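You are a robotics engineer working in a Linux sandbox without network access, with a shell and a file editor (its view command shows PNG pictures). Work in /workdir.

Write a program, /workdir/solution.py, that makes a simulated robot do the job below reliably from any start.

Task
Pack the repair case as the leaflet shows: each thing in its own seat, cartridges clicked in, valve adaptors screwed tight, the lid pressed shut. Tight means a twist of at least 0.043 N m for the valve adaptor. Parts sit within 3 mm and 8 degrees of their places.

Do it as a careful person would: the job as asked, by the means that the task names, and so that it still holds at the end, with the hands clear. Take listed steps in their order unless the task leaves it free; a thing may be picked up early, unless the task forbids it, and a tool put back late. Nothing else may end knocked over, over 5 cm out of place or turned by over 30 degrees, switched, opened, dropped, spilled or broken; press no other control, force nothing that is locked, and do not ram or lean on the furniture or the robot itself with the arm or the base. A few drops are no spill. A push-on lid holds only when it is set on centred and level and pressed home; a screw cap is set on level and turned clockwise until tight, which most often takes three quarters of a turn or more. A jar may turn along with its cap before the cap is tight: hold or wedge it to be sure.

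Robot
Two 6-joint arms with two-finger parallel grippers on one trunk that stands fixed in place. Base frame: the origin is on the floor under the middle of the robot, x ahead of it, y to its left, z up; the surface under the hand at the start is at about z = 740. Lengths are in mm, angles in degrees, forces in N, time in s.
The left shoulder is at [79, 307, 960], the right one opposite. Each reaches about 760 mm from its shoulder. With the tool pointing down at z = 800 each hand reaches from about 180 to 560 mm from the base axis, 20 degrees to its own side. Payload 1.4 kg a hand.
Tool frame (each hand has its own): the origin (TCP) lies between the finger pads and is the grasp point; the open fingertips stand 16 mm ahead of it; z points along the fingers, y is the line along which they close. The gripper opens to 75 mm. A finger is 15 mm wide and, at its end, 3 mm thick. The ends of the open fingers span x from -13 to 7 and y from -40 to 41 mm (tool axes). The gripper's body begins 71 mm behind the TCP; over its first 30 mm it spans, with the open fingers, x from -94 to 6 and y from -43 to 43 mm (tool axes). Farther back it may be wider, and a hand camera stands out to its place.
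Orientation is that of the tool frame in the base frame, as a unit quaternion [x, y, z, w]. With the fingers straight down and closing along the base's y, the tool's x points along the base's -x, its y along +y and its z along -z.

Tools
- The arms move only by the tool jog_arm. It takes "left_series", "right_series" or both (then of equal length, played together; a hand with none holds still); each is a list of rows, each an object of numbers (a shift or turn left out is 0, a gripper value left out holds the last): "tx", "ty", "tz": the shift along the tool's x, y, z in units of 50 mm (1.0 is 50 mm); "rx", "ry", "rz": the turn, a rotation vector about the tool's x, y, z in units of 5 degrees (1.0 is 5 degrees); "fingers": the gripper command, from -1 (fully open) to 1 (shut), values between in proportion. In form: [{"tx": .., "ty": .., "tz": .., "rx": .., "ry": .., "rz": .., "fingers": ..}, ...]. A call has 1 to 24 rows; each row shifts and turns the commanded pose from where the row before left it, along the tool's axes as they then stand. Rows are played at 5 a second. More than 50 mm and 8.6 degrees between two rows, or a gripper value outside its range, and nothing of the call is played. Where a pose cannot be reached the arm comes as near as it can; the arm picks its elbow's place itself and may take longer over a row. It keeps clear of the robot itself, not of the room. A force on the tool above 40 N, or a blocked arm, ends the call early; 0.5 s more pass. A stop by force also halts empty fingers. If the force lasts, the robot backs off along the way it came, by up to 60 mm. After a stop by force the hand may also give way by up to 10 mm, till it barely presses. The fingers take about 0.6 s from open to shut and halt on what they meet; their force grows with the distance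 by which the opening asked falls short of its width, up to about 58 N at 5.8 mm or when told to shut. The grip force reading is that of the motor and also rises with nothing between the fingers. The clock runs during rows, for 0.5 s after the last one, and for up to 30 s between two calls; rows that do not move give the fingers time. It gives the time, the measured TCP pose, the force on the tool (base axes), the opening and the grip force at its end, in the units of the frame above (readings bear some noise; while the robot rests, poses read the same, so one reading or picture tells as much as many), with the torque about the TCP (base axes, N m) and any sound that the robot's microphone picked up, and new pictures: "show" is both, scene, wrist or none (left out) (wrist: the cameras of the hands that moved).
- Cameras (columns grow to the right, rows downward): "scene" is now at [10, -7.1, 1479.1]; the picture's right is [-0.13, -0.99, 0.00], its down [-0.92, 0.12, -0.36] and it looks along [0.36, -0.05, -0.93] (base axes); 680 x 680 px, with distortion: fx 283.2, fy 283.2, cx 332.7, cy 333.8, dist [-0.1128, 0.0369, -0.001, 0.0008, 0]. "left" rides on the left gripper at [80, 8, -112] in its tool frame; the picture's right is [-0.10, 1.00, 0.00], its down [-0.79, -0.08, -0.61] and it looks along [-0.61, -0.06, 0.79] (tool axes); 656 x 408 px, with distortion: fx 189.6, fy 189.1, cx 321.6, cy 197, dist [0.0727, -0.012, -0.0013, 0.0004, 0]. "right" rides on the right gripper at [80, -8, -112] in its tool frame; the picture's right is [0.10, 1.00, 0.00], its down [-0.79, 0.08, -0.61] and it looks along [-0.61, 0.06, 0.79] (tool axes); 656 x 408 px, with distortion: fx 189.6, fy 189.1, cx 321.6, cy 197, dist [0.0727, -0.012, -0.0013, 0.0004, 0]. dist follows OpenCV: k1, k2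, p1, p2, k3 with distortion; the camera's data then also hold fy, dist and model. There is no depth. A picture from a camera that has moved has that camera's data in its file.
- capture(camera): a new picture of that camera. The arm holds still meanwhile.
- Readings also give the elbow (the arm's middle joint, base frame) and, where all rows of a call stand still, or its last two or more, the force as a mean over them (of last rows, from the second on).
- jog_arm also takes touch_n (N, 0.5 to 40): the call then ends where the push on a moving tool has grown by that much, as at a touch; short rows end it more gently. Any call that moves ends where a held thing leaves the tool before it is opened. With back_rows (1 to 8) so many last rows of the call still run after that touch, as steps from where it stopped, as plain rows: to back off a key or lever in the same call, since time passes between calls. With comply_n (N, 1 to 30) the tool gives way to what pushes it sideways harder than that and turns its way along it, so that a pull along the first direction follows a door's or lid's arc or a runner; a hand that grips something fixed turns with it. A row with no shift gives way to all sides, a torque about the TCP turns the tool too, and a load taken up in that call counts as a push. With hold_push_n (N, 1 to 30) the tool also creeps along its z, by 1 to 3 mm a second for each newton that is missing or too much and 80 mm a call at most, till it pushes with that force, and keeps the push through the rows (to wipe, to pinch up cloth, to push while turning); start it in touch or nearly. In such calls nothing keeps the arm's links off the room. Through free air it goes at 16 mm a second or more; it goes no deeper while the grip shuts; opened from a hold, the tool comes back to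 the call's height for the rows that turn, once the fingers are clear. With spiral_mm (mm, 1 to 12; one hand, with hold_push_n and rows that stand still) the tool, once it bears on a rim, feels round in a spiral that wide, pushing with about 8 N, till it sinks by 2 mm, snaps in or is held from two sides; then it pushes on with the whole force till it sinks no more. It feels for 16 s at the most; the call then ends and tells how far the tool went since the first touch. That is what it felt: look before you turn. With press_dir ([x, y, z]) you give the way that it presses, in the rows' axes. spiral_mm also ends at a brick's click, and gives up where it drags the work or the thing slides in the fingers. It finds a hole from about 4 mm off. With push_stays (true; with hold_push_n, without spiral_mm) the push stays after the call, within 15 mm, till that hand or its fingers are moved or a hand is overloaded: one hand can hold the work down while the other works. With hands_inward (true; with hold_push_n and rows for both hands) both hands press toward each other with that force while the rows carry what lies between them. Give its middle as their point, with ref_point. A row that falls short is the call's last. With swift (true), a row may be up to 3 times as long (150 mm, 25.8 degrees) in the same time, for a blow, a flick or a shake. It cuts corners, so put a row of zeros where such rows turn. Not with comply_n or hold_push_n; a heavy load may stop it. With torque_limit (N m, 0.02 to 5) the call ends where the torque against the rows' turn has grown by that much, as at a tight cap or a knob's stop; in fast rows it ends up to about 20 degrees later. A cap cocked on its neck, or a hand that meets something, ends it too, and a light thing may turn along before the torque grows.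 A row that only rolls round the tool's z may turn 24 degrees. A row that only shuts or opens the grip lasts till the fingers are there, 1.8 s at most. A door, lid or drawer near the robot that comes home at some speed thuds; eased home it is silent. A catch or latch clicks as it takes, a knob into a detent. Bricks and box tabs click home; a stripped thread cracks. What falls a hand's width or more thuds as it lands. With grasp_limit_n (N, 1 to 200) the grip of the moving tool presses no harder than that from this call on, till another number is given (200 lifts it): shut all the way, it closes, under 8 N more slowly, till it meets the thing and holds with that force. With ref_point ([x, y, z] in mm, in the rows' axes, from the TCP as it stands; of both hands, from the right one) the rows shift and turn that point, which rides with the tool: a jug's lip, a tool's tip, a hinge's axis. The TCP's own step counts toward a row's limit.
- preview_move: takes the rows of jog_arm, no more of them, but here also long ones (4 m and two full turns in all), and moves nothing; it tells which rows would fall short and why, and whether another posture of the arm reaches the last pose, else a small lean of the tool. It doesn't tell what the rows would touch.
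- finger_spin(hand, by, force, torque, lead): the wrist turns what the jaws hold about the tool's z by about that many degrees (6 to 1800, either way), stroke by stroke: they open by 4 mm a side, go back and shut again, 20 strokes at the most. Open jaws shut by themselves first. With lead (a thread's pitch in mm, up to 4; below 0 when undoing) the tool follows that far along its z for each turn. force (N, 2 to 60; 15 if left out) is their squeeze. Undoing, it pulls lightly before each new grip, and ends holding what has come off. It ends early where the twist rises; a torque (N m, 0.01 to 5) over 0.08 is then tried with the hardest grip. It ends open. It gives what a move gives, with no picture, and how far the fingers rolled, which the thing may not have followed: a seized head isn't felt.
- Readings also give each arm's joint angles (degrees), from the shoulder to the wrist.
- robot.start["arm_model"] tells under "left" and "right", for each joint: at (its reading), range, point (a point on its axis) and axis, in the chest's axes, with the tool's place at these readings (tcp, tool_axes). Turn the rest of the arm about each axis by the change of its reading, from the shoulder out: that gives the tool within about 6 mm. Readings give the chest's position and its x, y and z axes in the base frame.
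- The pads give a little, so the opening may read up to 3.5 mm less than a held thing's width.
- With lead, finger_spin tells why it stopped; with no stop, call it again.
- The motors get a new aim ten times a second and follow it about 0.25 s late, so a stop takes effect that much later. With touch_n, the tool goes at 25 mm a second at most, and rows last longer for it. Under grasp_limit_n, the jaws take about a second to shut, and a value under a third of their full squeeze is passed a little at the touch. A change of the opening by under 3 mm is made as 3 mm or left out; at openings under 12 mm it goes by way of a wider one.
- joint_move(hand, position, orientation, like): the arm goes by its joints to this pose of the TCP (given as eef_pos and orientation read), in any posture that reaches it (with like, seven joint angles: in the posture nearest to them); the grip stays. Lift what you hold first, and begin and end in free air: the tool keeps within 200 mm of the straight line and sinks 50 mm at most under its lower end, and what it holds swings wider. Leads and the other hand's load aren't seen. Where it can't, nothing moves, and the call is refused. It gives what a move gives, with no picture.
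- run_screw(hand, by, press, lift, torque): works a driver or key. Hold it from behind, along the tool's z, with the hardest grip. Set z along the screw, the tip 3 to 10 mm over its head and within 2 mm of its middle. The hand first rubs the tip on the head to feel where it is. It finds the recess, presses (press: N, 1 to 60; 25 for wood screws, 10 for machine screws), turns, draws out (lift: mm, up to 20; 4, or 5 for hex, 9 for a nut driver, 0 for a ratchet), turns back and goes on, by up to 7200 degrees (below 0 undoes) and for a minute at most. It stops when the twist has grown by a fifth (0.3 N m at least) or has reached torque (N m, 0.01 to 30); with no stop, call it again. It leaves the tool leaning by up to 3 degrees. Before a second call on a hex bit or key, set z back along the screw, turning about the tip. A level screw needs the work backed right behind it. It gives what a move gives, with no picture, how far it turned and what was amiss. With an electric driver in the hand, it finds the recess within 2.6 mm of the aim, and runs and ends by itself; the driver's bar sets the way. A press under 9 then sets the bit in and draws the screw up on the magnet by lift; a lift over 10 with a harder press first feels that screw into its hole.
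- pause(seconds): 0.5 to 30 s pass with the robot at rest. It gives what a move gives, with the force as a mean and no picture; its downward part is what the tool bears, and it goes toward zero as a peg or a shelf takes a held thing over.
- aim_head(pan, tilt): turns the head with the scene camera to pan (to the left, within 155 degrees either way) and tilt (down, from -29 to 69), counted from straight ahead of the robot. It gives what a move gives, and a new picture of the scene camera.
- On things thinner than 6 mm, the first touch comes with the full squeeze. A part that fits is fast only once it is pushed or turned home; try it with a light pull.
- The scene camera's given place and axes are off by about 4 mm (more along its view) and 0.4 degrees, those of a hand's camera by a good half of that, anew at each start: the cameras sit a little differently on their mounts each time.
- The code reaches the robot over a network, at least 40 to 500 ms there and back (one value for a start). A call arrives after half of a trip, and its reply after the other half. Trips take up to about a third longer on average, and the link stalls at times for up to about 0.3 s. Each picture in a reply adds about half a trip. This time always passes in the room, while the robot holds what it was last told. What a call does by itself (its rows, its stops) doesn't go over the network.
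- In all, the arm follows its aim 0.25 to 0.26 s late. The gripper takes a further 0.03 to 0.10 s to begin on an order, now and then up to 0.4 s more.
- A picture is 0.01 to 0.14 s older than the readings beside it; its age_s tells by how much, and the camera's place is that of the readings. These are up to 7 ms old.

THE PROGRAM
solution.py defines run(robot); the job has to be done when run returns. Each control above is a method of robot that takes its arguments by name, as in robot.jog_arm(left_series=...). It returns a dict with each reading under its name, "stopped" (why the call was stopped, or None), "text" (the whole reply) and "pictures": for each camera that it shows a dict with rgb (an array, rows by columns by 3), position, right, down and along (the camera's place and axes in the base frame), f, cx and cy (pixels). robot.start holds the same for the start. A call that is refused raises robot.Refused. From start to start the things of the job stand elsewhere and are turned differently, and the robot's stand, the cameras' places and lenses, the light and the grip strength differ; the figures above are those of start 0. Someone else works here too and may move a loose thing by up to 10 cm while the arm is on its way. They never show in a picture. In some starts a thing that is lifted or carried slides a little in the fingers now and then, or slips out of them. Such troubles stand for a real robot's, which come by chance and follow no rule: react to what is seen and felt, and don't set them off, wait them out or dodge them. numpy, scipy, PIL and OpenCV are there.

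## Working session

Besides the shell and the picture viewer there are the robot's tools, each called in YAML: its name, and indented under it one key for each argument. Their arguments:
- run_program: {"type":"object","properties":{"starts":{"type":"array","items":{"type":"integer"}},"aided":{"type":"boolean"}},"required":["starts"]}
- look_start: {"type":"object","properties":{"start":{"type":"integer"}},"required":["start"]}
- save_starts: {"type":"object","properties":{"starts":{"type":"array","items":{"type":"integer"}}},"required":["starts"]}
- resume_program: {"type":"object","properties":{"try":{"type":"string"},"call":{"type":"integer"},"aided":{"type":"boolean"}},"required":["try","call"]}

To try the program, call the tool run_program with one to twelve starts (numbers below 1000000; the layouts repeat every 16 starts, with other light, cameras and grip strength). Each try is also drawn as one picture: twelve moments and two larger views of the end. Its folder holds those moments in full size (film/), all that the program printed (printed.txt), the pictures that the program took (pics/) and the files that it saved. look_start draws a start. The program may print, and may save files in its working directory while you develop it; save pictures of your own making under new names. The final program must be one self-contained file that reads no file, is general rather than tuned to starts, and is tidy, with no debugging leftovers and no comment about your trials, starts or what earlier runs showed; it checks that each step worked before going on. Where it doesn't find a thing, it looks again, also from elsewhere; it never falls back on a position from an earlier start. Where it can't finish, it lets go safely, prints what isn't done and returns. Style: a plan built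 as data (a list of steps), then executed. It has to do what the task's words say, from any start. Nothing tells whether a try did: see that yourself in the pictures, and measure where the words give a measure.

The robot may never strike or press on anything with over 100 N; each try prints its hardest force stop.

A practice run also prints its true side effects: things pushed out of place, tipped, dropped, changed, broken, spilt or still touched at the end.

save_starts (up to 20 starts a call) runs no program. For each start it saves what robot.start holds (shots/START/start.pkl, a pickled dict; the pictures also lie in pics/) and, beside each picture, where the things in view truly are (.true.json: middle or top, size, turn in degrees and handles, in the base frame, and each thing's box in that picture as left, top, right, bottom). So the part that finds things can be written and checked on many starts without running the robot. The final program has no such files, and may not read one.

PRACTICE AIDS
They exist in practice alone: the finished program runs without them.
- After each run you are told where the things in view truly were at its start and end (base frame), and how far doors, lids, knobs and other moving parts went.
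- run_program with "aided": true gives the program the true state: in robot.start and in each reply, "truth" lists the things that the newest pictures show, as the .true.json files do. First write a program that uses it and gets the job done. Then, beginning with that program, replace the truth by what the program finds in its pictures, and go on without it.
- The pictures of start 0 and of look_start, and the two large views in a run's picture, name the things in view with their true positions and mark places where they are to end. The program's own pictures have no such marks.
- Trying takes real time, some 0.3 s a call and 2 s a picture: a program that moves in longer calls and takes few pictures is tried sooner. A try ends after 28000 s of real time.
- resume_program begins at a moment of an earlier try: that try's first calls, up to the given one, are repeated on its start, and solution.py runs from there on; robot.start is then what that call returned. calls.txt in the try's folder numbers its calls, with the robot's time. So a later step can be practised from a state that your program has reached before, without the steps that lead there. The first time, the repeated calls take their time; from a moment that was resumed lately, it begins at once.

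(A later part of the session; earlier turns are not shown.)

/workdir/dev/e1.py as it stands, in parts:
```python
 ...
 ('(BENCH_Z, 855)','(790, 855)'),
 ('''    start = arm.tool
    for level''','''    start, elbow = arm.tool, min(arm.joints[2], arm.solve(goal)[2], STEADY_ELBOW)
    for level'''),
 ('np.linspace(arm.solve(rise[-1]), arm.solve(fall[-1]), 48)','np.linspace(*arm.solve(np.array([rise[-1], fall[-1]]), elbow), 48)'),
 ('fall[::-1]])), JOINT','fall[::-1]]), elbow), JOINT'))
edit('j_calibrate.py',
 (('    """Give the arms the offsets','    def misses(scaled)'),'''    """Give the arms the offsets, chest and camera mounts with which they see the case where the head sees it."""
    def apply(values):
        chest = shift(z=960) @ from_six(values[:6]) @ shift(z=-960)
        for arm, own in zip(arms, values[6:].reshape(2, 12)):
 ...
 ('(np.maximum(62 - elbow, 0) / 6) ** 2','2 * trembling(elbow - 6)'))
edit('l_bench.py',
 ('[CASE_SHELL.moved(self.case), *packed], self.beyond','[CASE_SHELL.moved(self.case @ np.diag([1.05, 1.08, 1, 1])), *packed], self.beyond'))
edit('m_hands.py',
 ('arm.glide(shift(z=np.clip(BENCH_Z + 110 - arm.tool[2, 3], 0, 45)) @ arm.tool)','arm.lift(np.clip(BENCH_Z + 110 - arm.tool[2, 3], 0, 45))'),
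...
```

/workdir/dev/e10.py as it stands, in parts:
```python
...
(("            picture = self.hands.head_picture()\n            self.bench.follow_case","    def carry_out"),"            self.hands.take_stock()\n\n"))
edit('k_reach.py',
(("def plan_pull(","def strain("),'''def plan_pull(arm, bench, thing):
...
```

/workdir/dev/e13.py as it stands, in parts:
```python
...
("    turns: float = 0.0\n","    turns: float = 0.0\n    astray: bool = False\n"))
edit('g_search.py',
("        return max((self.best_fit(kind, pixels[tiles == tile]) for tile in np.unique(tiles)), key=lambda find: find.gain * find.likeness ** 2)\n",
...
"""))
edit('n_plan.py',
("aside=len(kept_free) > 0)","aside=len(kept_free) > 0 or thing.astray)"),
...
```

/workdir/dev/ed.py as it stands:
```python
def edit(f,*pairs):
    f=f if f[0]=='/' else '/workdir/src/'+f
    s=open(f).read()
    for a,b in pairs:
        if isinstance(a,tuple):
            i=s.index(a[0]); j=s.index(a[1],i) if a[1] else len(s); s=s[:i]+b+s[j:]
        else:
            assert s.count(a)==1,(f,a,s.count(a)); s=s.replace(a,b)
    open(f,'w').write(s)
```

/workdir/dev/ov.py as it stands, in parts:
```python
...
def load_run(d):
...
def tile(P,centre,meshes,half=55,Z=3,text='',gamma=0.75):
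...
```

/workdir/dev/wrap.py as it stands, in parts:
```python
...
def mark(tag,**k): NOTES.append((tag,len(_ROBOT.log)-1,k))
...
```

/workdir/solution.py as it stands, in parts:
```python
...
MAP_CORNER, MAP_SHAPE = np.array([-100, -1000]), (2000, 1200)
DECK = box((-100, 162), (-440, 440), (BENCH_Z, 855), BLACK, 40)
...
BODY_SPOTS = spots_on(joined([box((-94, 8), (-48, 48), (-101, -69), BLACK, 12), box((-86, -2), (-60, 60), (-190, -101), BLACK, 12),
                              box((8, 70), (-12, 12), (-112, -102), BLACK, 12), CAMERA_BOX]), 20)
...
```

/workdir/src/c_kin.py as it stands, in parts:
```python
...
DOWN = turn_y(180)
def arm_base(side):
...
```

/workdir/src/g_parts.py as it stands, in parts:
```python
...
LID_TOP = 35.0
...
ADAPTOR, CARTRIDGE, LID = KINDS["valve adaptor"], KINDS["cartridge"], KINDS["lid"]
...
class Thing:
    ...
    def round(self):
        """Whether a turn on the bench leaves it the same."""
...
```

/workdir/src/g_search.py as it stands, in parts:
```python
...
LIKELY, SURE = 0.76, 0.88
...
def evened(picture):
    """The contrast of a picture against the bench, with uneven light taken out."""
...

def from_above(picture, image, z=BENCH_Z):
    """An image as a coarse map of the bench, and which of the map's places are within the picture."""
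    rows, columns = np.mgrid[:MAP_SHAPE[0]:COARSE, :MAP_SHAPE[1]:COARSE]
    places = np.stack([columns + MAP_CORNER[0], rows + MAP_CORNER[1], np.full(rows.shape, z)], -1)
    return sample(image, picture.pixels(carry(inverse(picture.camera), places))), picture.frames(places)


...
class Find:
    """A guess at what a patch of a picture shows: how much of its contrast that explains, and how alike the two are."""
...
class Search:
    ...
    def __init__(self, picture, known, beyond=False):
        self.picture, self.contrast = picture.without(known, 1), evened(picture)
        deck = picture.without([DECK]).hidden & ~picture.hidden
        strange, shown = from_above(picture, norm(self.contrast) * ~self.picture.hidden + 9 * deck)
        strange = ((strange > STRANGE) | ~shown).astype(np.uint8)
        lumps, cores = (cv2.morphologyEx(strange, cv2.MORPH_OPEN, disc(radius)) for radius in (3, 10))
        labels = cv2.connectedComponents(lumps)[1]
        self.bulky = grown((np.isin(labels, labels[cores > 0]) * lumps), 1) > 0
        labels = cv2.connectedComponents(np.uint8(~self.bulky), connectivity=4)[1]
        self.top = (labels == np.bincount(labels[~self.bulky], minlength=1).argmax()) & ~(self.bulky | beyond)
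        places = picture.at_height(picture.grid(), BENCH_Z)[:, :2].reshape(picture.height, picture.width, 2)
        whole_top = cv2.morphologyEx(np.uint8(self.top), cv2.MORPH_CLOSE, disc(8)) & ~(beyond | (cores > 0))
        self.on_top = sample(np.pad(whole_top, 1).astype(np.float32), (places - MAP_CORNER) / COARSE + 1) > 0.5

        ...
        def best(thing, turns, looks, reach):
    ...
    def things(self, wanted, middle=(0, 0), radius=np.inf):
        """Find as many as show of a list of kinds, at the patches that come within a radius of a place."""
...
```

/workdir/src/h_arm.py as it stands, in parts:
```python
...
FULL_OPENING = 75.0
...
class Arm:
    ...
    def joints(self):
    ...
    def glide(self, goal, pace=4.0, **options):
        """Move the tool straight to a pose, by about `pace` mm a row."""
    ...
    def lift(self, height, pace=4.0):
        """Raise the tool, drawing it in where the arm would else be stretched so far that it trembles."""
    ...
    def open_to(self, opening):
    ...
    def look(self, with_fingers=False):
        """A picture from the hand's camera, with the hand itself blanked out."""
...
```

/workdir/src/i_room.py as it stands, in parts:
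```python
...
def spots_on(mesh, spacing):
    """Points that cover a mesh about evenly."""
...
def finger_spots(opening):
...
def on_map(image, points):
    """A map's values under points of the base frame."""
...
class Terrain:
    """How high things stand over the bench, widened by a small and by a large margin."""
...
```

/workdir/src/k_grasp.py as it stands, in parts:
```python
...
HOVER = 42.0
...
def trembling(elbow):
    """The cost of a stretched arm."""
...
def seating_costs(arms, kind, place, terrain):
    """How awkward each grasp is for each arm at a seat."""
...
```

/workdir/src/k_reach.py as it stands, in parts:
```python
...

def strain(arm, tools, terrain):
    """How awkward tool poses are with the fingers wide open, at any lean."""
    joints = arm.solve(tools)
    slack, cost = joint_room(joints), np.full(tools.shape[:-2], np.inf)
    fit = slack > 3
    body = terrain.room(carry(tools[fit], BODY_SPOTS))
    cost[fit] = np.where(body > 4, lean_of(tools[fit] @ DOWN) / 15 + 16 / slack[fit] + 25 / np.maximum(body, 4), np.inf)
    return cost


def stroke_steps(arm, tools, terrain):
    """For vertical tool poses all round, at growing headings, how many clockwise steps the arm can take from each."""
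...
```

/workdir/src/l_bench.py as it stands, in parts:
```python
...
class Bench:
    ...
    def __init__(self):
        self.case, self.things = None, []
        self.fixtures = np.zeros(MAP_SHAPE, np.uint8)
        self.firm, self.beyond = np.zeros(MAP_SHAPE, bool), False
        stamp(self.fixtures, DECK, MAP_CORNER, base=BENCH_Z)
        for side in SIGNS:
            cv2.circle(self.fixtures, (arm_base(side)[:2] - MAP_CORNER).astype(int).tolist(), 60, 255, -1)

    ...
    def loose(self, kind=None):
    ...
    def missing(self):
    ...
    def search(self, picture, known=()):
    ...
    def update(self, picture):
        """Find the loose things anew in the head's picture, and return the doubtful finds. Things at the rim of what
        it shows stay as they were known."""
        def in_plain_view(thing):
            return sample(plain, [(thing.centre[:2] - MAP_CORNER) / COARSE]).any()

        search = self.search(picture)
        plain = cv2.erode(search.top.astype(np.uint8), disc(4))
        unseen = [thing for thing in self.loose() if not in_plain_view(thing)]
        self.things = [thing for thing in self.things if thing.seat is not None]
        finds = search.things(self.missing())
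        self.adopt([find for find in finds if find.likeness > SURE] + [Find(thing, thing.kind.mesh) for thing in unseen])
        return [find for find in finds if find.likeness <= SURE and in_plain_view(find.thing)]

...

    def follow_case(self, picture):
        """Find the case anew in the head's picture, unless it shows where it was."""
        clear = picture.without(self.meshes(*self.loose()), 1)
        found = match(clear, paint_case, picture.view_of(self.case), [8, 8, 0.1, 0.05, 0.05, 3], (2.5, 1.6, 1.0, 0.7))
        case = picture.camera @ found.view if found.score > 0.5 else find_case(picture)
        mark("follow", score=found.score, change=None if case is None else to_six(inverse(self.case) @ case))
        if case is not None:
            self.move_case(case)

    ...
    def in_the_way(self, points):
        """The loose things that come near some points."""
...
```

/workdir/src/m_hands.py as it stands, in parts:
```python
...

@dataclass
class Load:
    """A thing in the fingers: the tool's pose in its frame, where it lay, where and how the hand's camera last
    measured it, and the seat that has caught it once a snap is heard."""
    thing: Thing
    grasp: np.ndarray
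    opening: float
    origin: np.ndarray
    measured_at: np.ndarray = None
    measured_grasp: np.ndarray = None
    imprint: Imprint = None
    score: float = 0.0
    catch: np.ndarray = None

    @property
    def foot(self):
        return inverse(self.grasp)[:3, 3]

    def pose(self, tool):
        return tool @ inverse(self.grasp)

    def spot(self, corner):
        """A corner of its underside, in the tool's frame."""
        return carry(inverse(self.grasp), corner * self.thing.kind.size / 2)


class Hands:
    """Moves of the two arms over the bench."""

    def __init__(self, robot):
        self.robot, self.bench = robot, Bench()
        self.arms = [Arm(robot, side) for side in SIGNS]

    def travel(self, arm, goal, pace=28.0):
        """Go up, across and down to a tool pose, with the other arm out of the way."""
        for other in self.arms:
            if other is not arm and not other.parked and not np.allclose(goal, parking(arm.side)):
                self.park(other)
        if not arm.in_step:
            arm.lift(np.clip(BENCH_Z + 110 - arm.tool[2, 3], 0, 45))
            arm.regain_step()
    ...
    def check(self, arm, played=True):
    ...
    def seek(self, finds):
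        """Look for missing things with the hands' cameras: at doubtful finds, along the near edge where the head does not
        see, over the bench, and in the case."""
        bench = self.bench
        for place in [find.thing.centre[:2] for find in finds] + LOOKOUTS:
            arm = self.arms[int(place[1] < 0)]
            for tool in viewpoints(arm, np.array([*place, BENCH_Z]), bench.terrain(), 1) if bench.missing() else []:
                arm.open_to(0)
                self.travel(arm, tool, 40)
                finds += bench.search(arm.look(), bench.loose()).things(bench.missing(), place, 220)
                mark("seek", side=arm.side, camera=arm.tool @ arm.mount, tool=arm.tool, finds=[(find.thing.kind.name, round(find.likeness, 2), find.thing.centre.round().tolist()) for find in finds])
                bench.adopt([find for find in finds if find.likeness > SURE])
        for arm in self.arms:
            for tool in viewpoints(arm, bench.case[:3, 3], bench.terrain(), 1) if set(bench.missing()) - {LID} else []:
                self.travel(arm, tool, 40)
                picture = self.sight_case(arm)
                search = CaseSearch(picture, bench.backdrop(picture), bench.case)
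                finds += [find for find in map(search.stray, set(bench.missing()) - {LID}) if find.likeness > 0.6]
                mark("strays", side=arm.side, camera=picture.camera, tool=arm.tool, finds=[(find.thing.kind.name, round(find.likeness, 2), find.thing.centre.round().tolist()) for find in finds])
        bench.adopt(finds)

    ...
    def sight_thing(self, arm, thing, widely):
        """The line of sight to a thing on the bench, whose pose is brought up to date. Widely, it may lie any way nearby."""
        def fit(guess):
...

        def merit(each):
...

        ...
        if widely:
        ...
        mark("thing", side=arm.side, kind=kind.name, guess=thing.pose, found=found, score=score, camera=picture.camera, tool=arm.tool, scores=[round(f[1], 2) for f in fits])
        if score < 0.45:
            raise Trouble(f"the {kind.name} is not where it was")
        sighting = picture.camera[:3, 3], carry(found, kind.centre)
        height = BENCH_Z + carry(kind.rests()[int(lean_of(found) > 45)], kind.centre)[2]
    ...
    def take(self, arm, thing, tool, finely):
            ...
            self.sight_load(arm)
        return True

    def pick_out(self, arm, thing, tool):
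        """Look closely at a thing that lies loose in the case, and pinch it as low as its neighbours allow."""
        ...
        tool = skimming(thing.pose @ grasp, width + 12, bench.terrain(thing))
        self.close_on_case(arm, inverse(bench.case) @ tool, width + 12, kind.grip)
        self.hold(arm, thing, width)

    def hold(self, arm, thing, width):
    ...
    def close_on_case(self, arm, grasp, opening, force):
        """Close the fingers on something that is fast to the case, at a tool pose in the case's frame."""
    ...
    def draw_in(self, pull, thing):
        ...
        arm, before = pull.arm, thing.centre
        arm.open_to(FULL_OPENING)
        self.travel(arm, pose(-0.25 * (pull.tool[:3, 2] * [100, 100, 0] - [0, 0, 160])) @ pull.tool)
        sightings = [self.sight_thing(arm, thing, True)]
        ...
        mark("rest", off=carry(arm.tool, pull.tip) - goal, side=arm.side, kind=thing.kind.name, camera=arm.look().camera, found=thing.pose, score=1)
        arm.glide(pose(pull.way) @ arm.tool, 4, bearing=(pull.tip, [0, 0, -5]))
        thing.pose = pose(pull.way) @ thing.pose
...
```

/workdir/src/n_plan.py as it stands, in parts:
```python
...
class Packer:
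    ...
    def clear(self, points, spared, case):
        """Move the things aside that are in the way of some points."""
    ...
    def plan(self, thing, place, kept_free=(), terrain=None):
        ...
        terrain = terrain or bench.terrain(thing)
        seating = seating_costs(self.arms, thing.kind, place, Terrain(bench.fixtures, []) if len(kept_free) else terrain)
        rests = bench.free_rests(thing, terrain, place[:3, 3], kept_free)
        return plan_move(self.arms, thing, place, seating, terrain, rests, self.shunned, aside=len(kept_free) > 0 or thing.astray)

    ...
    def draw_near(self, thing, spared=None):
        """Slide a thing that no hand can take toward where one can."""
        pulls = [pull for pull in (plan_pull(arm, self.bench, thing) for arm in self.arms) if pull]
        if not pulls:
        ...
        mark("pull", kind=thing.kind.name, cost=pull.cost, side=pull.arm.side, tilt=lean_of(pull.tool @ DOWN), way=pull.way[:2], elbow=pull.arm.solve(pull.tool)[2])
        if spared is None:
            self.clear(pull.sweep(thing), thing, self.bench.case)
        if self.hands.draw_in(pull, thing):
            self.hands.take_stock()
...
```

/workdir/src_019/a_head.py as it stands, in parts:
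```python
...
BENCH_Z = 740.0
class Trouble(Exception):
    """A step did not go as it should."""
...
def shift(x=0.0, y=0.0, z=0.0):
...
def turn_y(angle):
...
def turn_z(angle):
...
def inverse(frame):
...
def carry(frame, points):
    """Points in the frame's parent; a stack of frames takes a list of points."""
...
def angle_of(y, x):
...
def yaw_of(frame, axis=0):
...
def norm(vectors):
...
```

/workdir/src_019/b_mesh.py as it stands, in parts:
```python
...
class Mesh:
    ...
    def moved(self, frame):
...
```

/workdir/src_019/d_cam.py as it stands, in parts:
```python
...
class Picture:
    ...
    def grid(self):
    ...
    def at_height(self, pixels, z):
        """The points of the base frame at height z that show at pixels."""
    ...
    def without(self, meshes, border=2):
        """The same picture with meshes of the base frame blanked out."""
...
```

```bash
cd /workdir/dev; cat > e2.py <<'E'
from ed import edit
edit('k_reach.py',
 (('@dataclass\nclass Pull','def strain('),'''@dataclass
class Pull:
    """The fingers' opening, a fingertip, the tool's pose with it on a thing, and the way that it then draws the thing."""
    cost: float
    arm: Arm
    opening: float
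    tip: np.ndarray
    tool: np.ndarray
    way: np.ndarray

    def sweep(self, thing):
        """Points that the hand and the thing pass through."""
        points = np.vstack([carry(self.tool, BODY_SPOTS), carry(self.tool, finger_spots(self.opening)[::3]), spots_on(thing.bulk, 12)])
        return (points + np.linspace(0, 1, 8)[:, None, None] * self.way).reshape(-1, 3)


def fingertip_holds(thing, outward):
    """An opening, and tool poses that rest the lower fingertip on a thing, each with that tip and the way it draws best."""
    size, opening = thing.kind.size, FULL_OPENING
    places = carry(thing.pose, np.unique(np.mgrid[-1:2, -1:2, :1].reshape(3, -1).T * 0.26 * size * (size > 90), axis=0) + thing.kind.middle)
    places[:, 2] = BENCH_Z + on_map(Terrain(np.zeros(MAP_SHAPE, np.uint8), [thing.bulk]).tight, places)
    number, heading, tilt, roll = np.array(list(itertools.product(range(len(places)), range(-180, 180, 12), range(8, 77, 4), (-90, 90)))).T
    turns = turn_z(outward + heading) @ turn_y(-tilt) @ DOWN @ turn_z(roll)
    tips = np.column_stack([0 * roll, -np.sign(turns[:, 2, 1]) * (opening / 2 + 2.8), np.interp(tilt, [8, 50], [15, 11])])
    return opening, pose(places[number]) @ turns @ pose(-tips), tips, (places[number] - thing.centre)[:, :2] / 12


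def handle_hooks(lid):
    """The same for both fingertips hooked over the lid's handle."""
    side, skew, tilt = np.array(list(itertools.product((-90, 90), range(-30, 31, 10), range(0, 53, 4)))).T
    behind, tips = lid.pose @ turn_z(side), np.tile([-1.0, 0, 15], (len(side), 1))
    tools = behind @ shift(17 + tilt / 2.5, 0, LID_TOP + 2) @ turn_z(skew) @ turn_y(-tilt) @ DOWN @ pose(-tips)
    return 40.0, tools, tips, -60 * behind[:, :2, 0]


def plan_pull(arm, bench, thing, clearing_cost):
    """The best way for an arm to draw a thing toward its easy reach with its fingertips, or None. What rolls is drawn lengthwise."""
    def awkward(way):
        end = thing.centre + way
        return max(norm((end - base)[:2]) - 450, 0) / 12 + max(260 - end[0], 0) / 6 + max(30 - on_map(room, spots + way).min(), 0) / 3

    def strains(tools):
        return strain(arm, tools, terrain) + np.where(terrain.room(carry(tools, finger_spots(opening)[::5]), True) > 0, 0, np.inf)

    base, spots, terrain = arm_base(arm.side), spots_on(thing.bulk, 12), bench.terrain(*bench.loose())
    room = cv2.distanceTransform(np.uint8((terrain.tight == 0) & bench.firm), cv2.DIST_L2, 3)
    opening, tools, tips, leads = handle_hooks(thing) if thing.kind is LID else fingertip_holds(thing, angle_of(*(thing.centre - base)[1::-1]))
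    cost, pulls, rolls = strains(tools), [], thing.lying or thing.kind is CARTRIDGE
    for angle, length in itertools.product(range(0, 360, 15), (50, 90, 130)):
        way = turn_z(yaw_of(thing.pose, 2 * thing.lying) + angle)[:3, 0] * length
        if awkward(way) < awkward(np.zeros(3)) - 2 and on_map(room, spots + np.multiply.outer([0.6, 1], way)[:, None]).all():
            total = cost + norm(leads) - leads @ way[:2] / length + awkward(way) + rolls * length * abs(math.sin(math.radians(angle)))
            total[np.isfinite(total)] += strains(pose(way) @ tools[np.isfinite(total)]) / 2
            pull = Pull(total.min(), arm, opening, tips[total.argmin()], tools[total.argmin()], way)
            pull.cost += sum(clearing_cost for other in bench.in_the_way(pull.sweep(thing)) if other is not thing)
            pulls.append(pull)
    return min((pull for pull in pulls if np.isfinite(pull.cost)), key=lambda pull: pull.cost, default=None)


'''),
 ('''    """How awkward tool poses are with the fingers wide open, at any lean."""''','''    """How awkward tool poses are, at any lean."""'''),
 ('''    return cost


def stroke''','''    return cost + trembling(joints[..., 2])


def stroke'''))
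edit('m_hands.py',
 ('        arm.open_to(FULL_OPENING)\n','        arm.open_to(pull.opening)\n'),
 (('''        arm.glide(pose(pull.way) @ arm.tool, 4, bearing''','''        return True

    def twist'''),'''        start = arm.tool
        for share in np.linspace(0, 1, 1 + round(norm(pull.way) / 43))[1:]:
            self.check(arm, arm.in_step and arm.glide(pose(share * pull.way) @ start, 4, bearing=(pull.tip, [0, 0, -5])))
            if arm.tip_height < thing.kind.size.min() / 2:
                break
        thing.pose = pose(share * pull.way) @ thing.pose
        mark("pulled", share=share, off=carry(arm.tool, pull.tip) - goal - share * pull.way, side=arm.side, kind=thing.kind.name, camera=arm.look().camera, found=thing.pose, score=1)
        arm.lift(HOVER)
'''))
edit('n_plan.py',
 ('''        """Slide a thing that no hand can take toward where one can."""
        pulls = [pull for pull in (plan_pull(arm, self.bench, thing) for arm in self.arms) if pull]''',
  '''        """Slide a thing that no hand can take toward where one can. Others are moved for it, unless it is itself moved for one."""
        pulls = [pull for pull in (plan_pull(arm, self.bench, thing, np.inf if spared else 4.5) for arm in self.arms) if pull]'''),
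 ('''        if spared is None:
            self.clear(pull.sweep(thing), thing, self.bench.case)
''','''        self.clear(pull.sweep(thing), thing, self.bench.case)
'''),
 ('''        seating = seating_costs(self.arms, thing.kind, place, Terrain(bench.fixtures, []) if len(kept_free) else terrain)
''','''        seating = seating_costs(self.arms, thing.kind, place, Terrain(bench.fixtures, []) if len(kept_free) else terrain)
        seating = np.minimum(seating, 40) if len(kept_free) else seating
'''))
E
python3 e2.py; cd ..; ./build.sh dev/yrun.py; cd dev; python3 show.py ../runs/023_start0 -f | tr '|' '\n' | grep -E "seek|strays" | sed -n '1,3p;11,14p;40,43p' | cut -c1-200; python3 - <<'E'
from ov import *
log,notes=load_run('../runs/023_start0')
print([(i,k['kind'][:7],round(float(k['likeness']),2)) for t,i,k in notes if t=='find' and 93<i<125])
E
cat dry.py far.py
```

```text
2525 solution.py
attr? self ground 896
attr? self level 966
attr? self ground 895
attr? self level 920
 seek59 finds=[('patch tin', np.float32(0.86), [439.0, 13.0, 748.0]), ('chalk', np.float32(0.86), [518.0, 263.0, 755.0]), ('patch tin', np.float32(0.92), [438.0, 15.0, 748.0])] 
 seek61 finds=[('patch tin', np.float32(0.86), [439.0, 13.0, 748.0]), ('chalk', np.float32(0.86), [518.0, 263.0, 755.0]), ('patch tin', np.float32(0.92), [438.0, 15.0, 748.0]), ('chalk', np.float32(0.
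 seek97 finds=[('patch tin', np.float32(0.86), [439.0, 14.0, 748.0]), ('chalk', np.float32(0.87), [519.0, 263.0, 755.0]), ('patch tin', np.float32(0.88), [438.0, 17.0, 748.0])] 
 seek116 finds=[('patch tin', np.float32(0.86), [439.0, 14.0, 748.0]), ('chalk', np.float32(0.87), [519.0, 263.0, 755.0]), ('patch tin', np.float32(0.88), [438.0, 17.0, 748.0]), ('chalk', np.float32(0
 seek136 finds=[('patch tin', np.float32(0.86), [439.0, 14.0, 748.0]), ('chalk', np.float32(0.86), [519.0, 263.0, 755.0]), ('patch tin', np.float32(0.86), [438.0, 16.0, 748.0])] 
 seek138 finds=[('patch tin', np.float32(0.86), [439.0, 14.0, 748.0]), ('chalk', np.float32(0.86), [519.0, 263.0, 755.0]), ('patch tin', np.float32(0.86), [438.0, 16.0, 748.0])] 
 seek140 finds=[('patch tin', np.float32(0.86), [439.0, 14.0, 748.0]), ('chalk', np.float32(0.86), [519.0, 263.0, 755.0]), ('patch tin', np.float32(0.86), [438.0, 16.0, 748.0])] 
 seek236 finds=[('patch tin', np.float32(0.87), [439.0, 14.0, 748.0]), ('chalk', np.float32(0.87), [519.0, 263.0, 755.0]), ('patch tin', np.float32(0.88), [439.0, 17.0, 748.0]), ('chalk', np.float32(0
 seek254 finds=[('patch tin', np.float32(0.87), [439.0, 14.0, 748.0]), ('chalk', np.float32(0.88), [519.0, 263.0, 755.0]), ('patch tin', np.float32(0.82), [436.0, 17.0, 748.0])] 
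 seek256 finds=[('patch tin', np.float32(0.87), [439.0, 14.0, 748.0]), ('chalk', np.float32(0.88), [519.0, 263.0, 755.0]), ('patch tin', np.float32(0.82), [436.0, 17.0, 748.0])] 
 seek258 finds=[('patch tin', np.float32(0.87), [439.0, 14.0, 748.0]), ('chalk', np.float32(0.88), [519.0, 263.0, 755.0]), ('patch tin', np.float32(0.82), [436.0, 17.0, 748.0])] 
[(95, 'yellow ', 0.98), (95, 'cartrid', 0.94), (95, 'cartrid', 0.94), (95, 'blue le', 0.96), (95, 'glue po', 0.96), (95, 'brake p', 0.98), (95, 'rim tap', 0.96), (95, 'lid', 0.96), (95, 'brake p', 0.97), (95, 'valve a', 0.93), (95, 'green l', 0.97), (95, 'inflato', 0.96), (95, 'lamp ce', 0.93), (95, 'valve a', 0.94), (95, 'lamp ce', 0.91), (95, 'spoke k', 0.91), (95, 'patch t', 0.86), (95, 'chalk', 0.87), (97, 'patch t', 0.88), (116, 'chalk', 0.97), (121, 'lid', 0.88)]
from heads import *
import numpy as np,time,copy
G=load_src(); globals().update(G); np.set_printoptions(precision=0,suppress=True)
from lay import layouts
LAY=layouts()
NM={'rim tape':'rim tape','patch tin':'patch tin','brake pad':'brake pad','marking chalk':'chalk','glue pot':'glue pot','lamp cell':'lamp cell','gas cartridge':'cartridge','tyre lever':None}
if not os.path.exists('dry.pkl'):
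    out={}
    for s,(d,T) in enumerate(heads()):
        P=Picture(d).without([m.moved(parking(a)) for a in SIGNS for m in (PALM,fingers_mesh(75))],7); B=Bench(); B.survey(P); B.update(P)
        for n,p,sz,yaw,tilt in LAY[s]:
            if n in NM and all(norm(t.centre[:2]-p[:2])>26 for t in B.things):
                k=KINDS[NM[n]] if NM[n] else [k for k in B.missing() if 'lever' in k.name][0]; B.things.append(Thing(k,shift(p[0],p[1],740)@turn_z(yaw+90*('pad' in n))))
        for k in B.missing(): print(s,'missing',k.name)
        out[s]=(B.case,cv2.imencode('.png',B.fixtures)[1],cv2.imencode('.png',B.firm.astype('u1'))[1],[(t.kind.name,t.pose) for t in B.things])
    pickle.dump(out,open('dry.pkl','wb'))
D=pickle.load(open('dry.pkl','rb'))
class R: start=pickle.load(open('../shots/0/start.pkl','rb'))
def short(k): return k.name.split()[0 if 'lever' in k.name else -1][:3]
class Mock(Hands):
    def head_picture(s): pass
    def take_stock(s): pass
    def take(s,arm,t,tool,finely):
        arm.load=Load(t,inverse(t.pose)@tool,10,t.pose); s.o.append(f"{short(t.kind)}:{arm.side[0]}{lean_of(tool@DOWN):.0f}"); s.n+=1; return True
    def set_down(s,arm,tool,rest): arm.load.thing.pose=rest; arm.load=None; s.o[-1]+='>'
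    def insert(s,arm,seat,presses=()):
        t=arm.load.thing; t.seat,c=s.way_in(arm,seat); t.pose=s.bench.case@t.seat; e=arm.solve(t.pose@arm.load.grasp)[2]; s.o[-1]+=f'/{e:.0f}'*int(e<62)
    def let_go(s,arm): t=arm.load.thing; arm.load=None; return t
    def check_packed(s,a,t): pass
    def draw_back(s,a): pass
    def drag_case(s,arm,grasp,goal): s.o.append(f"DRAG{arm.side[0]}{lean_of(grasp@DOWN):.0f}{np.r_[(goal-s.bench.case)[:2,3],wrapped(yaw_of(goal)-yaw_of(s.bench.case))]}"); s.bench.move_case(goal)
    def draw_in(s,p,t): s.o.append(f"PULL{short(t.kind)}{t.centre[:2]}{p.arm.side[0]}{lean_of(p.tool@DOWN):.0f}/{p.arm.solve(p.tool)[2]:.0f}{p.way[:2]}"); t.pose=pose(p.way)@t.pose; return True
    def screw_tight(s,t):
        g=shift(*t.seat[:2,3],30)@turn_z(np.array(ROUND))@DOWN@shift(1); s.o[-1]+='~%d'%max(stroke_steps(a,s.bench.case@g,s.bench.terrain(t)).max() for a in s.arms)
        for a in s.arms: a.load=None
def setup(s):
    P=Packer(R); H=P.hands=Mock(R); H.o=[]; H.n=0; B=P.bench=H.bench; P.arms=H.arms
    B.case,f,m,th=D[s]; B.fixtures=cv2.imdecode(f,0); B.firm=cv2.imdecode(m,0)>0; B.things=[Thing(KINDS[n],p) for n,p in th]; B.update=lambda p:None
    return P,H,B
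if __name__=='__main__':
  for s in map(int,sys.argv[1:]) if sys.argv[1:] else range(16):
    P,H,B=setup(s); t0=time.time()
    for st in PLAN[1:]:
        try: st.action(P,*st.arguments)
        except Trouble as e: H.o.append(f'!!{st.text}: {e}!!'); [setattr(a,'load',None) for a in H.arms]
    print(s,f'{time.time()-t0:.0f}s n={H.n}',' '.join(H.o),flush=True)
from dry import *
for s in range(16):
    P,H,B=setup(s); bare=Terrain(B.fixtures,[CASE_MESH.moved(B.case)]); o=[]
    for t in B.things:
        g,gc=grasps_of(t.kind); sp=turn_z(np.reshape(t.kind.spins,(-1,1,1)))
        c=[rated(a,grounded(t.pose@sp@g,t.kind.width,t.kind.ledge),t.kind.width_for(g)+12,bare)[0].min() for a in P.arms]
        if min(c)>11:
            e=cv2.distanceTransform(B.firm.astype('u1'),cv2.DIST_L2,3)
            o.append(f"{short(t.kind)}{'L'*int(t.lying)}{t.centre[:2]} r{reaches(t.centre).min():.0f} yaw{wrapped(yaw_of(t.pose,2*int(t.lying))-angle_of(*(t.centre-arm_base(list(SIGNS)[reaches(t.centre).argmin()]))[1::-1]),180):.0f} c{min(c):.0f} edge{on_map(e,t.centre):.0f}")
    print(s,' | '.join(o))
```

```bash
cd /workdir/dev; cat > e3.py <<'E'
from ed import edit
edit('l_bench.py',
 ('self.case, self.things = None, []','self.case, self.things, self.formerly, self.disproved = None, [], [], []'),
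 (('        unseen = [thing','    def follow_case'),'''        self.formerly, self.things = self.loose(), [thing for thing in self.things if thing.seat is not None]
        finds = search.things(self.missing())
        self.adopt(finds, SURE)
        self.adopt([Find(thing, thing.kind.mesh, likeness=1) for thing in self.formerly if not in_plain_view(thing)])
        return [find for find in finds if find.thing not in self.things and in_plain_view(find.thing)]

    def trust(self, find):
        """A find's likeness, raised where such a thing was known and lowered where a close look has not shown it."""
        def count(things):
            return sum(thing.kind is find.thing.kind and norm(thing.centre - find.thing.centre) < 18 for thing in things)

        return find.likeness + 0.05 * count(self.formerly) - 0.06 * count(self.disproved)

    def adopt(self, finds, least_trust=0.0):
        """Take up the most trusted finds of things that are missing."""
        for find in sorted(finds, key=self.trust, reverse=True):
            if find.thing.kind in self.missing() and self.trust(find) > least_trust:
                self.things += [find.thing] * all(norm(other.centre - find.thing.centre) > 24 for other in self.things)

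    def disprove(self, thing):
        self.things.remove(thing)
        self.disproved.append(thing)

'''))
edit('m_hands.py',
 ('bench.adopt([find for find in finds if find.likeness > SURE])','bench.adopt(finds, SURE)'),
 ('''        if score < 0.45:
            raise Trouble(f"the {kind.name} is not''','''        if score < 0.45:
            self.bench.disprove(thing)
            raise Trouble(f"the {kind.name} is not'''),
 ('''        self.close_on_case(arm, inverse(bench.case) @ tool, width + 12, kind.grip)
''','''        self.close_on_case(arm, inverse(bench.case) @ tool, width + 12, kind.grip)
        bench.disproved += [thing] * bool(score < 0.35)
'''))
E
python3 e3.py; python3 sk2.py ../runs/023_start7 59 61 65 67; cat heads.py lk.py
```

```text
head case [330.2  80.5 740.1] -88.34647962746877
[('repair case', None)]
59 [('glue pot', 0.9, array([ 196., -264.,  750.]))]
61 [('glue pot', 0.96, array([169., 390., 756.]))]
65 [('glue pot', 0.84, array([ 192., -254.,  750.])), ('chalk', 0.9, array([ 189., -238.,  755.]))]
67 [('glue pot', 0.91, array([ 274., -198.,  750.]))]
from env import *
def heads():
    out=[]
    for s in range(16):
        L=pickle.load(open(f'/workdir/runs/{"010" if s<8 else "011"}_start{s}/log.pkl','rb')); r=[x[2] for x in L if x[0]=='aim_head'][0]; out.append((r['pictures']['scene'],r['truth']))
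    return out
if __name__=='__main__':
    globals().update(load_src())
    ims=[]
    for d,T in heads():
        P=Picture(d); x,y=np.mgrid[1050:50:-4,900:-900:-4]; ims.append(sample(P.rgb,P.pixels(carry(inverse(P.camera),np.stack([x,y,0*x+740],-1)))))
    montage(ims,4,'../v/a.png')
    out=pickle.load(open('../runs/010_start7/out.pkl','rb')); seen={}
    for y,yaw,tilt,x,txt,q in out: seen.setdefault((y,yaw,tilt),[]).append((x,txt))
    for k,v in seen.items():
        bad=[(x,t) for x,t in v if 'every row' not in t]; good=[x for x,t in v if 'every row' in t]; print(k,round(min(good)) if good else None, max(bad)[1][:110].replace('\n',' ') if bad else '')
from heads import *
G=load_src(); globals().update(G); np.set_printoptions(precision=0,suppress=True)
D=pickle.load(open('dry.pkl','rb'))
H=heads()
for s in map(int,sys.argv[1:]):
    d,T=H[s]; P=Picture(d).without([m.moved(parking(a)) for a in SIGNS for m in (PALM,fingers_mesh(75))],7); B=Bench(); Bench.survey.__globals__['find_case']=lambda p:D[s][0]; B.survey(P)
    S=B.search(P); pats=list(S.patches()); S2=B.search(P)
    F=S.things(B.missing()); print(s,[(f.thing.kind.name[-4:]+'L'*int(f.thing.lying),round(f.likeness,2),round(f.gain)) for f in F])
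    for f in F:
        if f.thing.kind.name in('lamp cell','valve adaptor'):
            px=P.pixels(carry(inverse(P.camera),f.thing.centre)); pat=min(pats,key=lambda p:norm(p.mean(0)-px))
            print('   ',f.thing.kind.name,f.thing.centre,[(k[-4:]+'L'*int(g.thing.lying),round(g.likeness,2),round(g.gain)) for k in('lamp cell','valve adaptor') for g in [S2.best_fit(KINDS[k],pat)]])
```

View /workdir/v/ov.png

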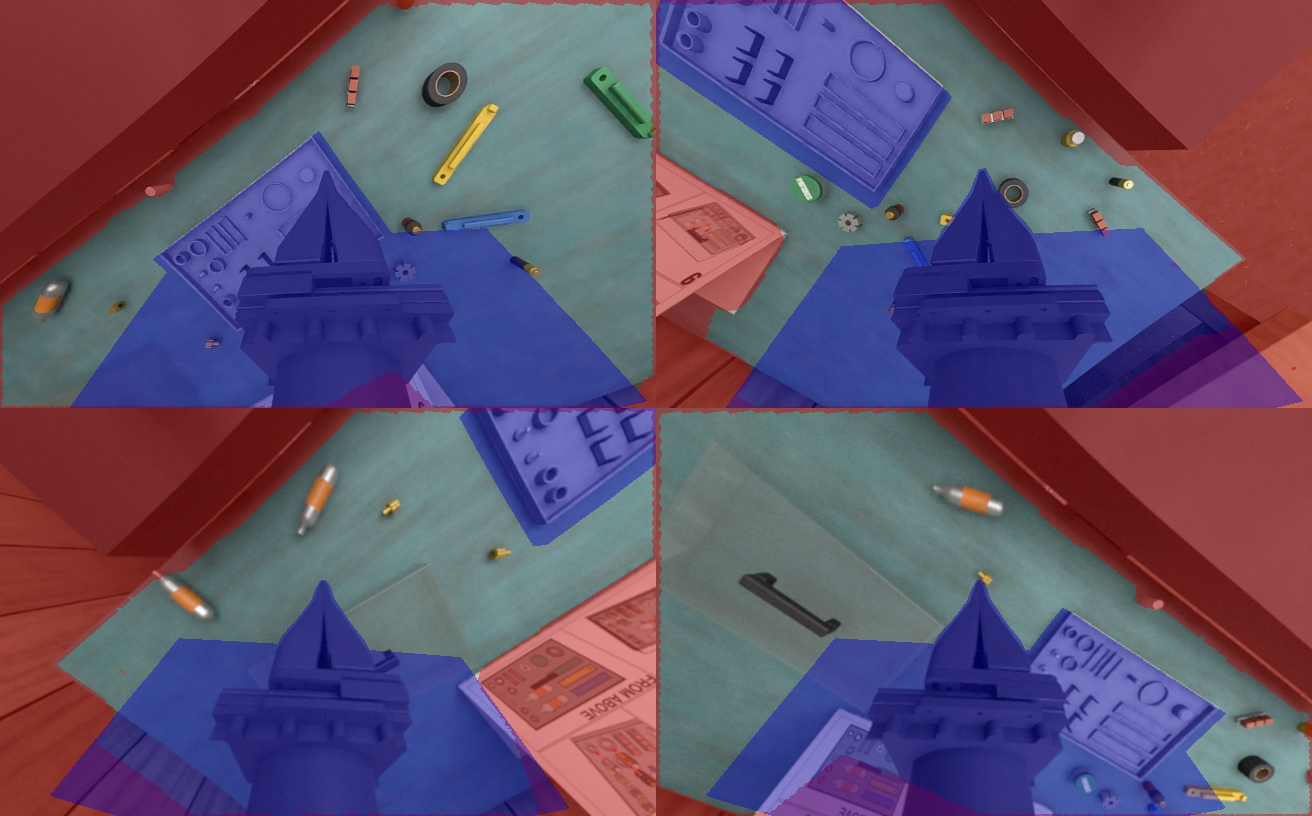

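```bash
cd /workdir/dev; python3 - <<'E'
from ed import edit
edit('g_search.py',('picture.without([DECK]).hidden','picture.without([DECK.moved(shift(-16))]).hidden'))
E
python3 sk2.py ../runs/023_start7 59 61 65 67; grep -n "def without" -A12 ../src/d_cam.py
```

```text
head case [330.2  80.5 740.1] -88.34647962746877
[('repair case', None)]
59 [('glue pot', 0.9, array([ 196., -264.,  750.]))]
61 [('glue pot', 0.95, array([169., 390., 756.]))]
65 [('glue pot', 0.84, array([ 192., -254.,  750.])), ('chalk', 0.9, array([ 189., -238.,  755.]))]
67 [('glue pot', 0.91, array([ 274., -198.,  750.]))]
61:    def without(self, meshes, border=2):
62-        """The same picture with meshes of the base frame blanked out."""
63-        other = object.__new__(Picture)
64-        vars(other).update(vars(self), hidden=self.hidden.copy())
65-        for mesh in meshes:
66-            drawing = draw(self, mesh.moved(inverse(self.camera)), fine=1)
67-            if drawing is not None:
68-                other.hidden[drawing.window] |= grown(drawing.cover, border) > 0
69-        return other
70-
71-
72-def disc(radius):
73-    return cv2.getStructuringElement(cv2.MORPH_ELLIPSE, (2 * radius + 1,) * 2)
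```

View /workdir/v/ov.png

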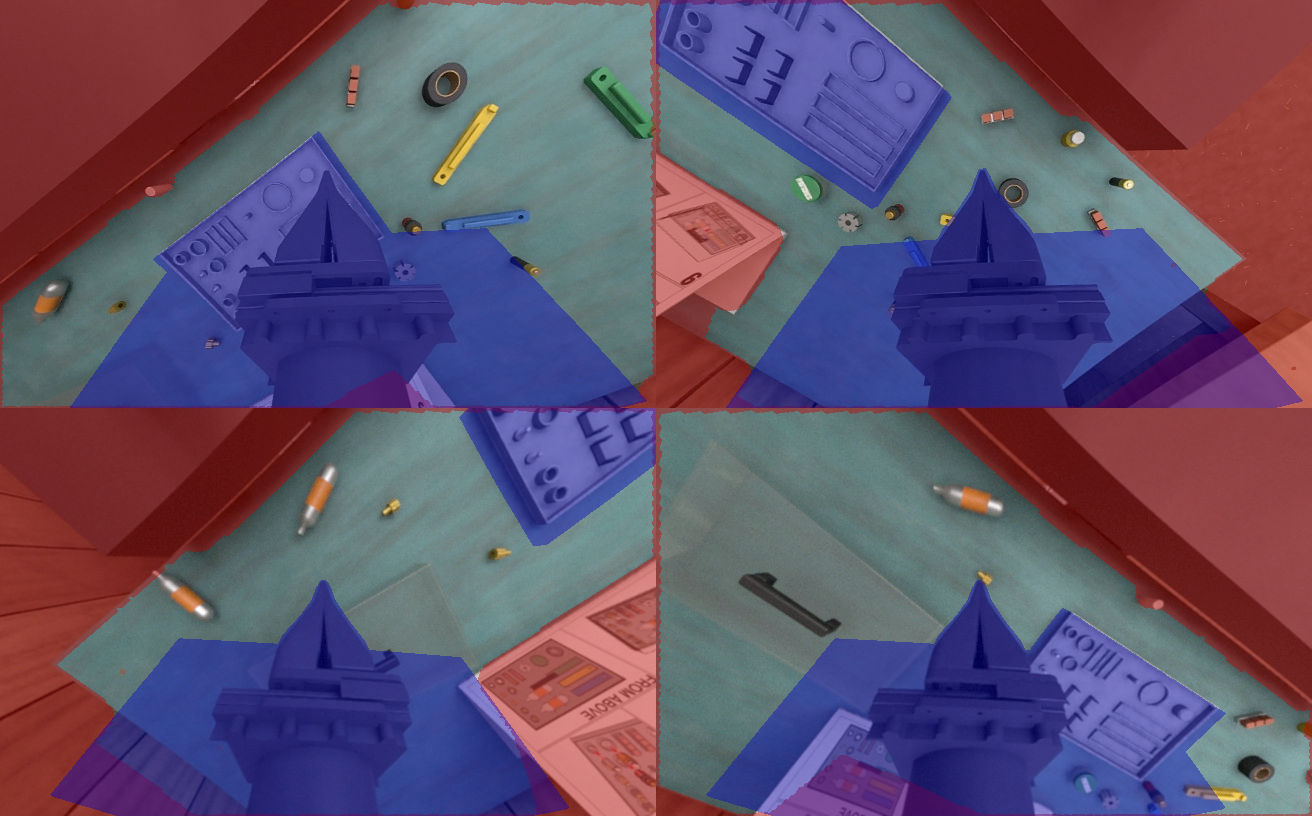

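```bash
cd /workdir/dev; python3 - <<'E'
from ed import edit
edit('g_search.py',('picture.without([DECK.moved(shift(-16))]).hidden','picture.without([DECK.moved(shift(-6))]).hidden'),
('''def from_above(''','''def unshaded(image, places):
    """A contrast image without the shadow that runs along the robot's deck."""
    strips = np.where(np.abs(places[..., 1]) < 440, places[..., 0] // 3, -1)
    for strip in range(40, 72):
        values = image[strips == strip]
        if len(values) > 30 and norm(np.median(values[:, 1:], axis=0)) < 1.2:
            image[strips == strip] -= np.median(values, axis=0)
    return image


def from_above('''),
('''        self.picture, self.contrast = picture.without(known, 1), evened(picture)
''','''        places = picture.at_height(picture.grid(), BENCH_Z)[:, :2].reshape(picture.height, picture.width, 2)
        self.picture, self.contrast = picture.without(known, 1), unshaded(evened(picture), places)
'''),
('''        places = picture.at_height(picture.grid(), BENCH_Z)[:, :2].reshape(picture.height, picture.width, 2)
        whole_top''','''        whole_top'''))
E
python3 sk2.py ../runs/023_start7 59 61 65 67
```

```text
head case [330.2  80.5 740.1] -88.34647962746877
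[('repair case', None)]
59 [('glue pot', 0.9, array([ 196., -264.,  750.])), ('chalk', 0.92, array([168.,   9., 755.]))]
61 [('glue pot', 0.96, array([169., 390., 756.]))]
65 [('glue pot', 0.83, array([ 195., -262.,  750.])), ('chalk', 0.91, array([ 185., -240.,  746.]))]
67 [('glue pot', 0.91, array([ 274., -198.,  750.])), ('chalk', 0.82, array([167.,   7., 755.]))]
```

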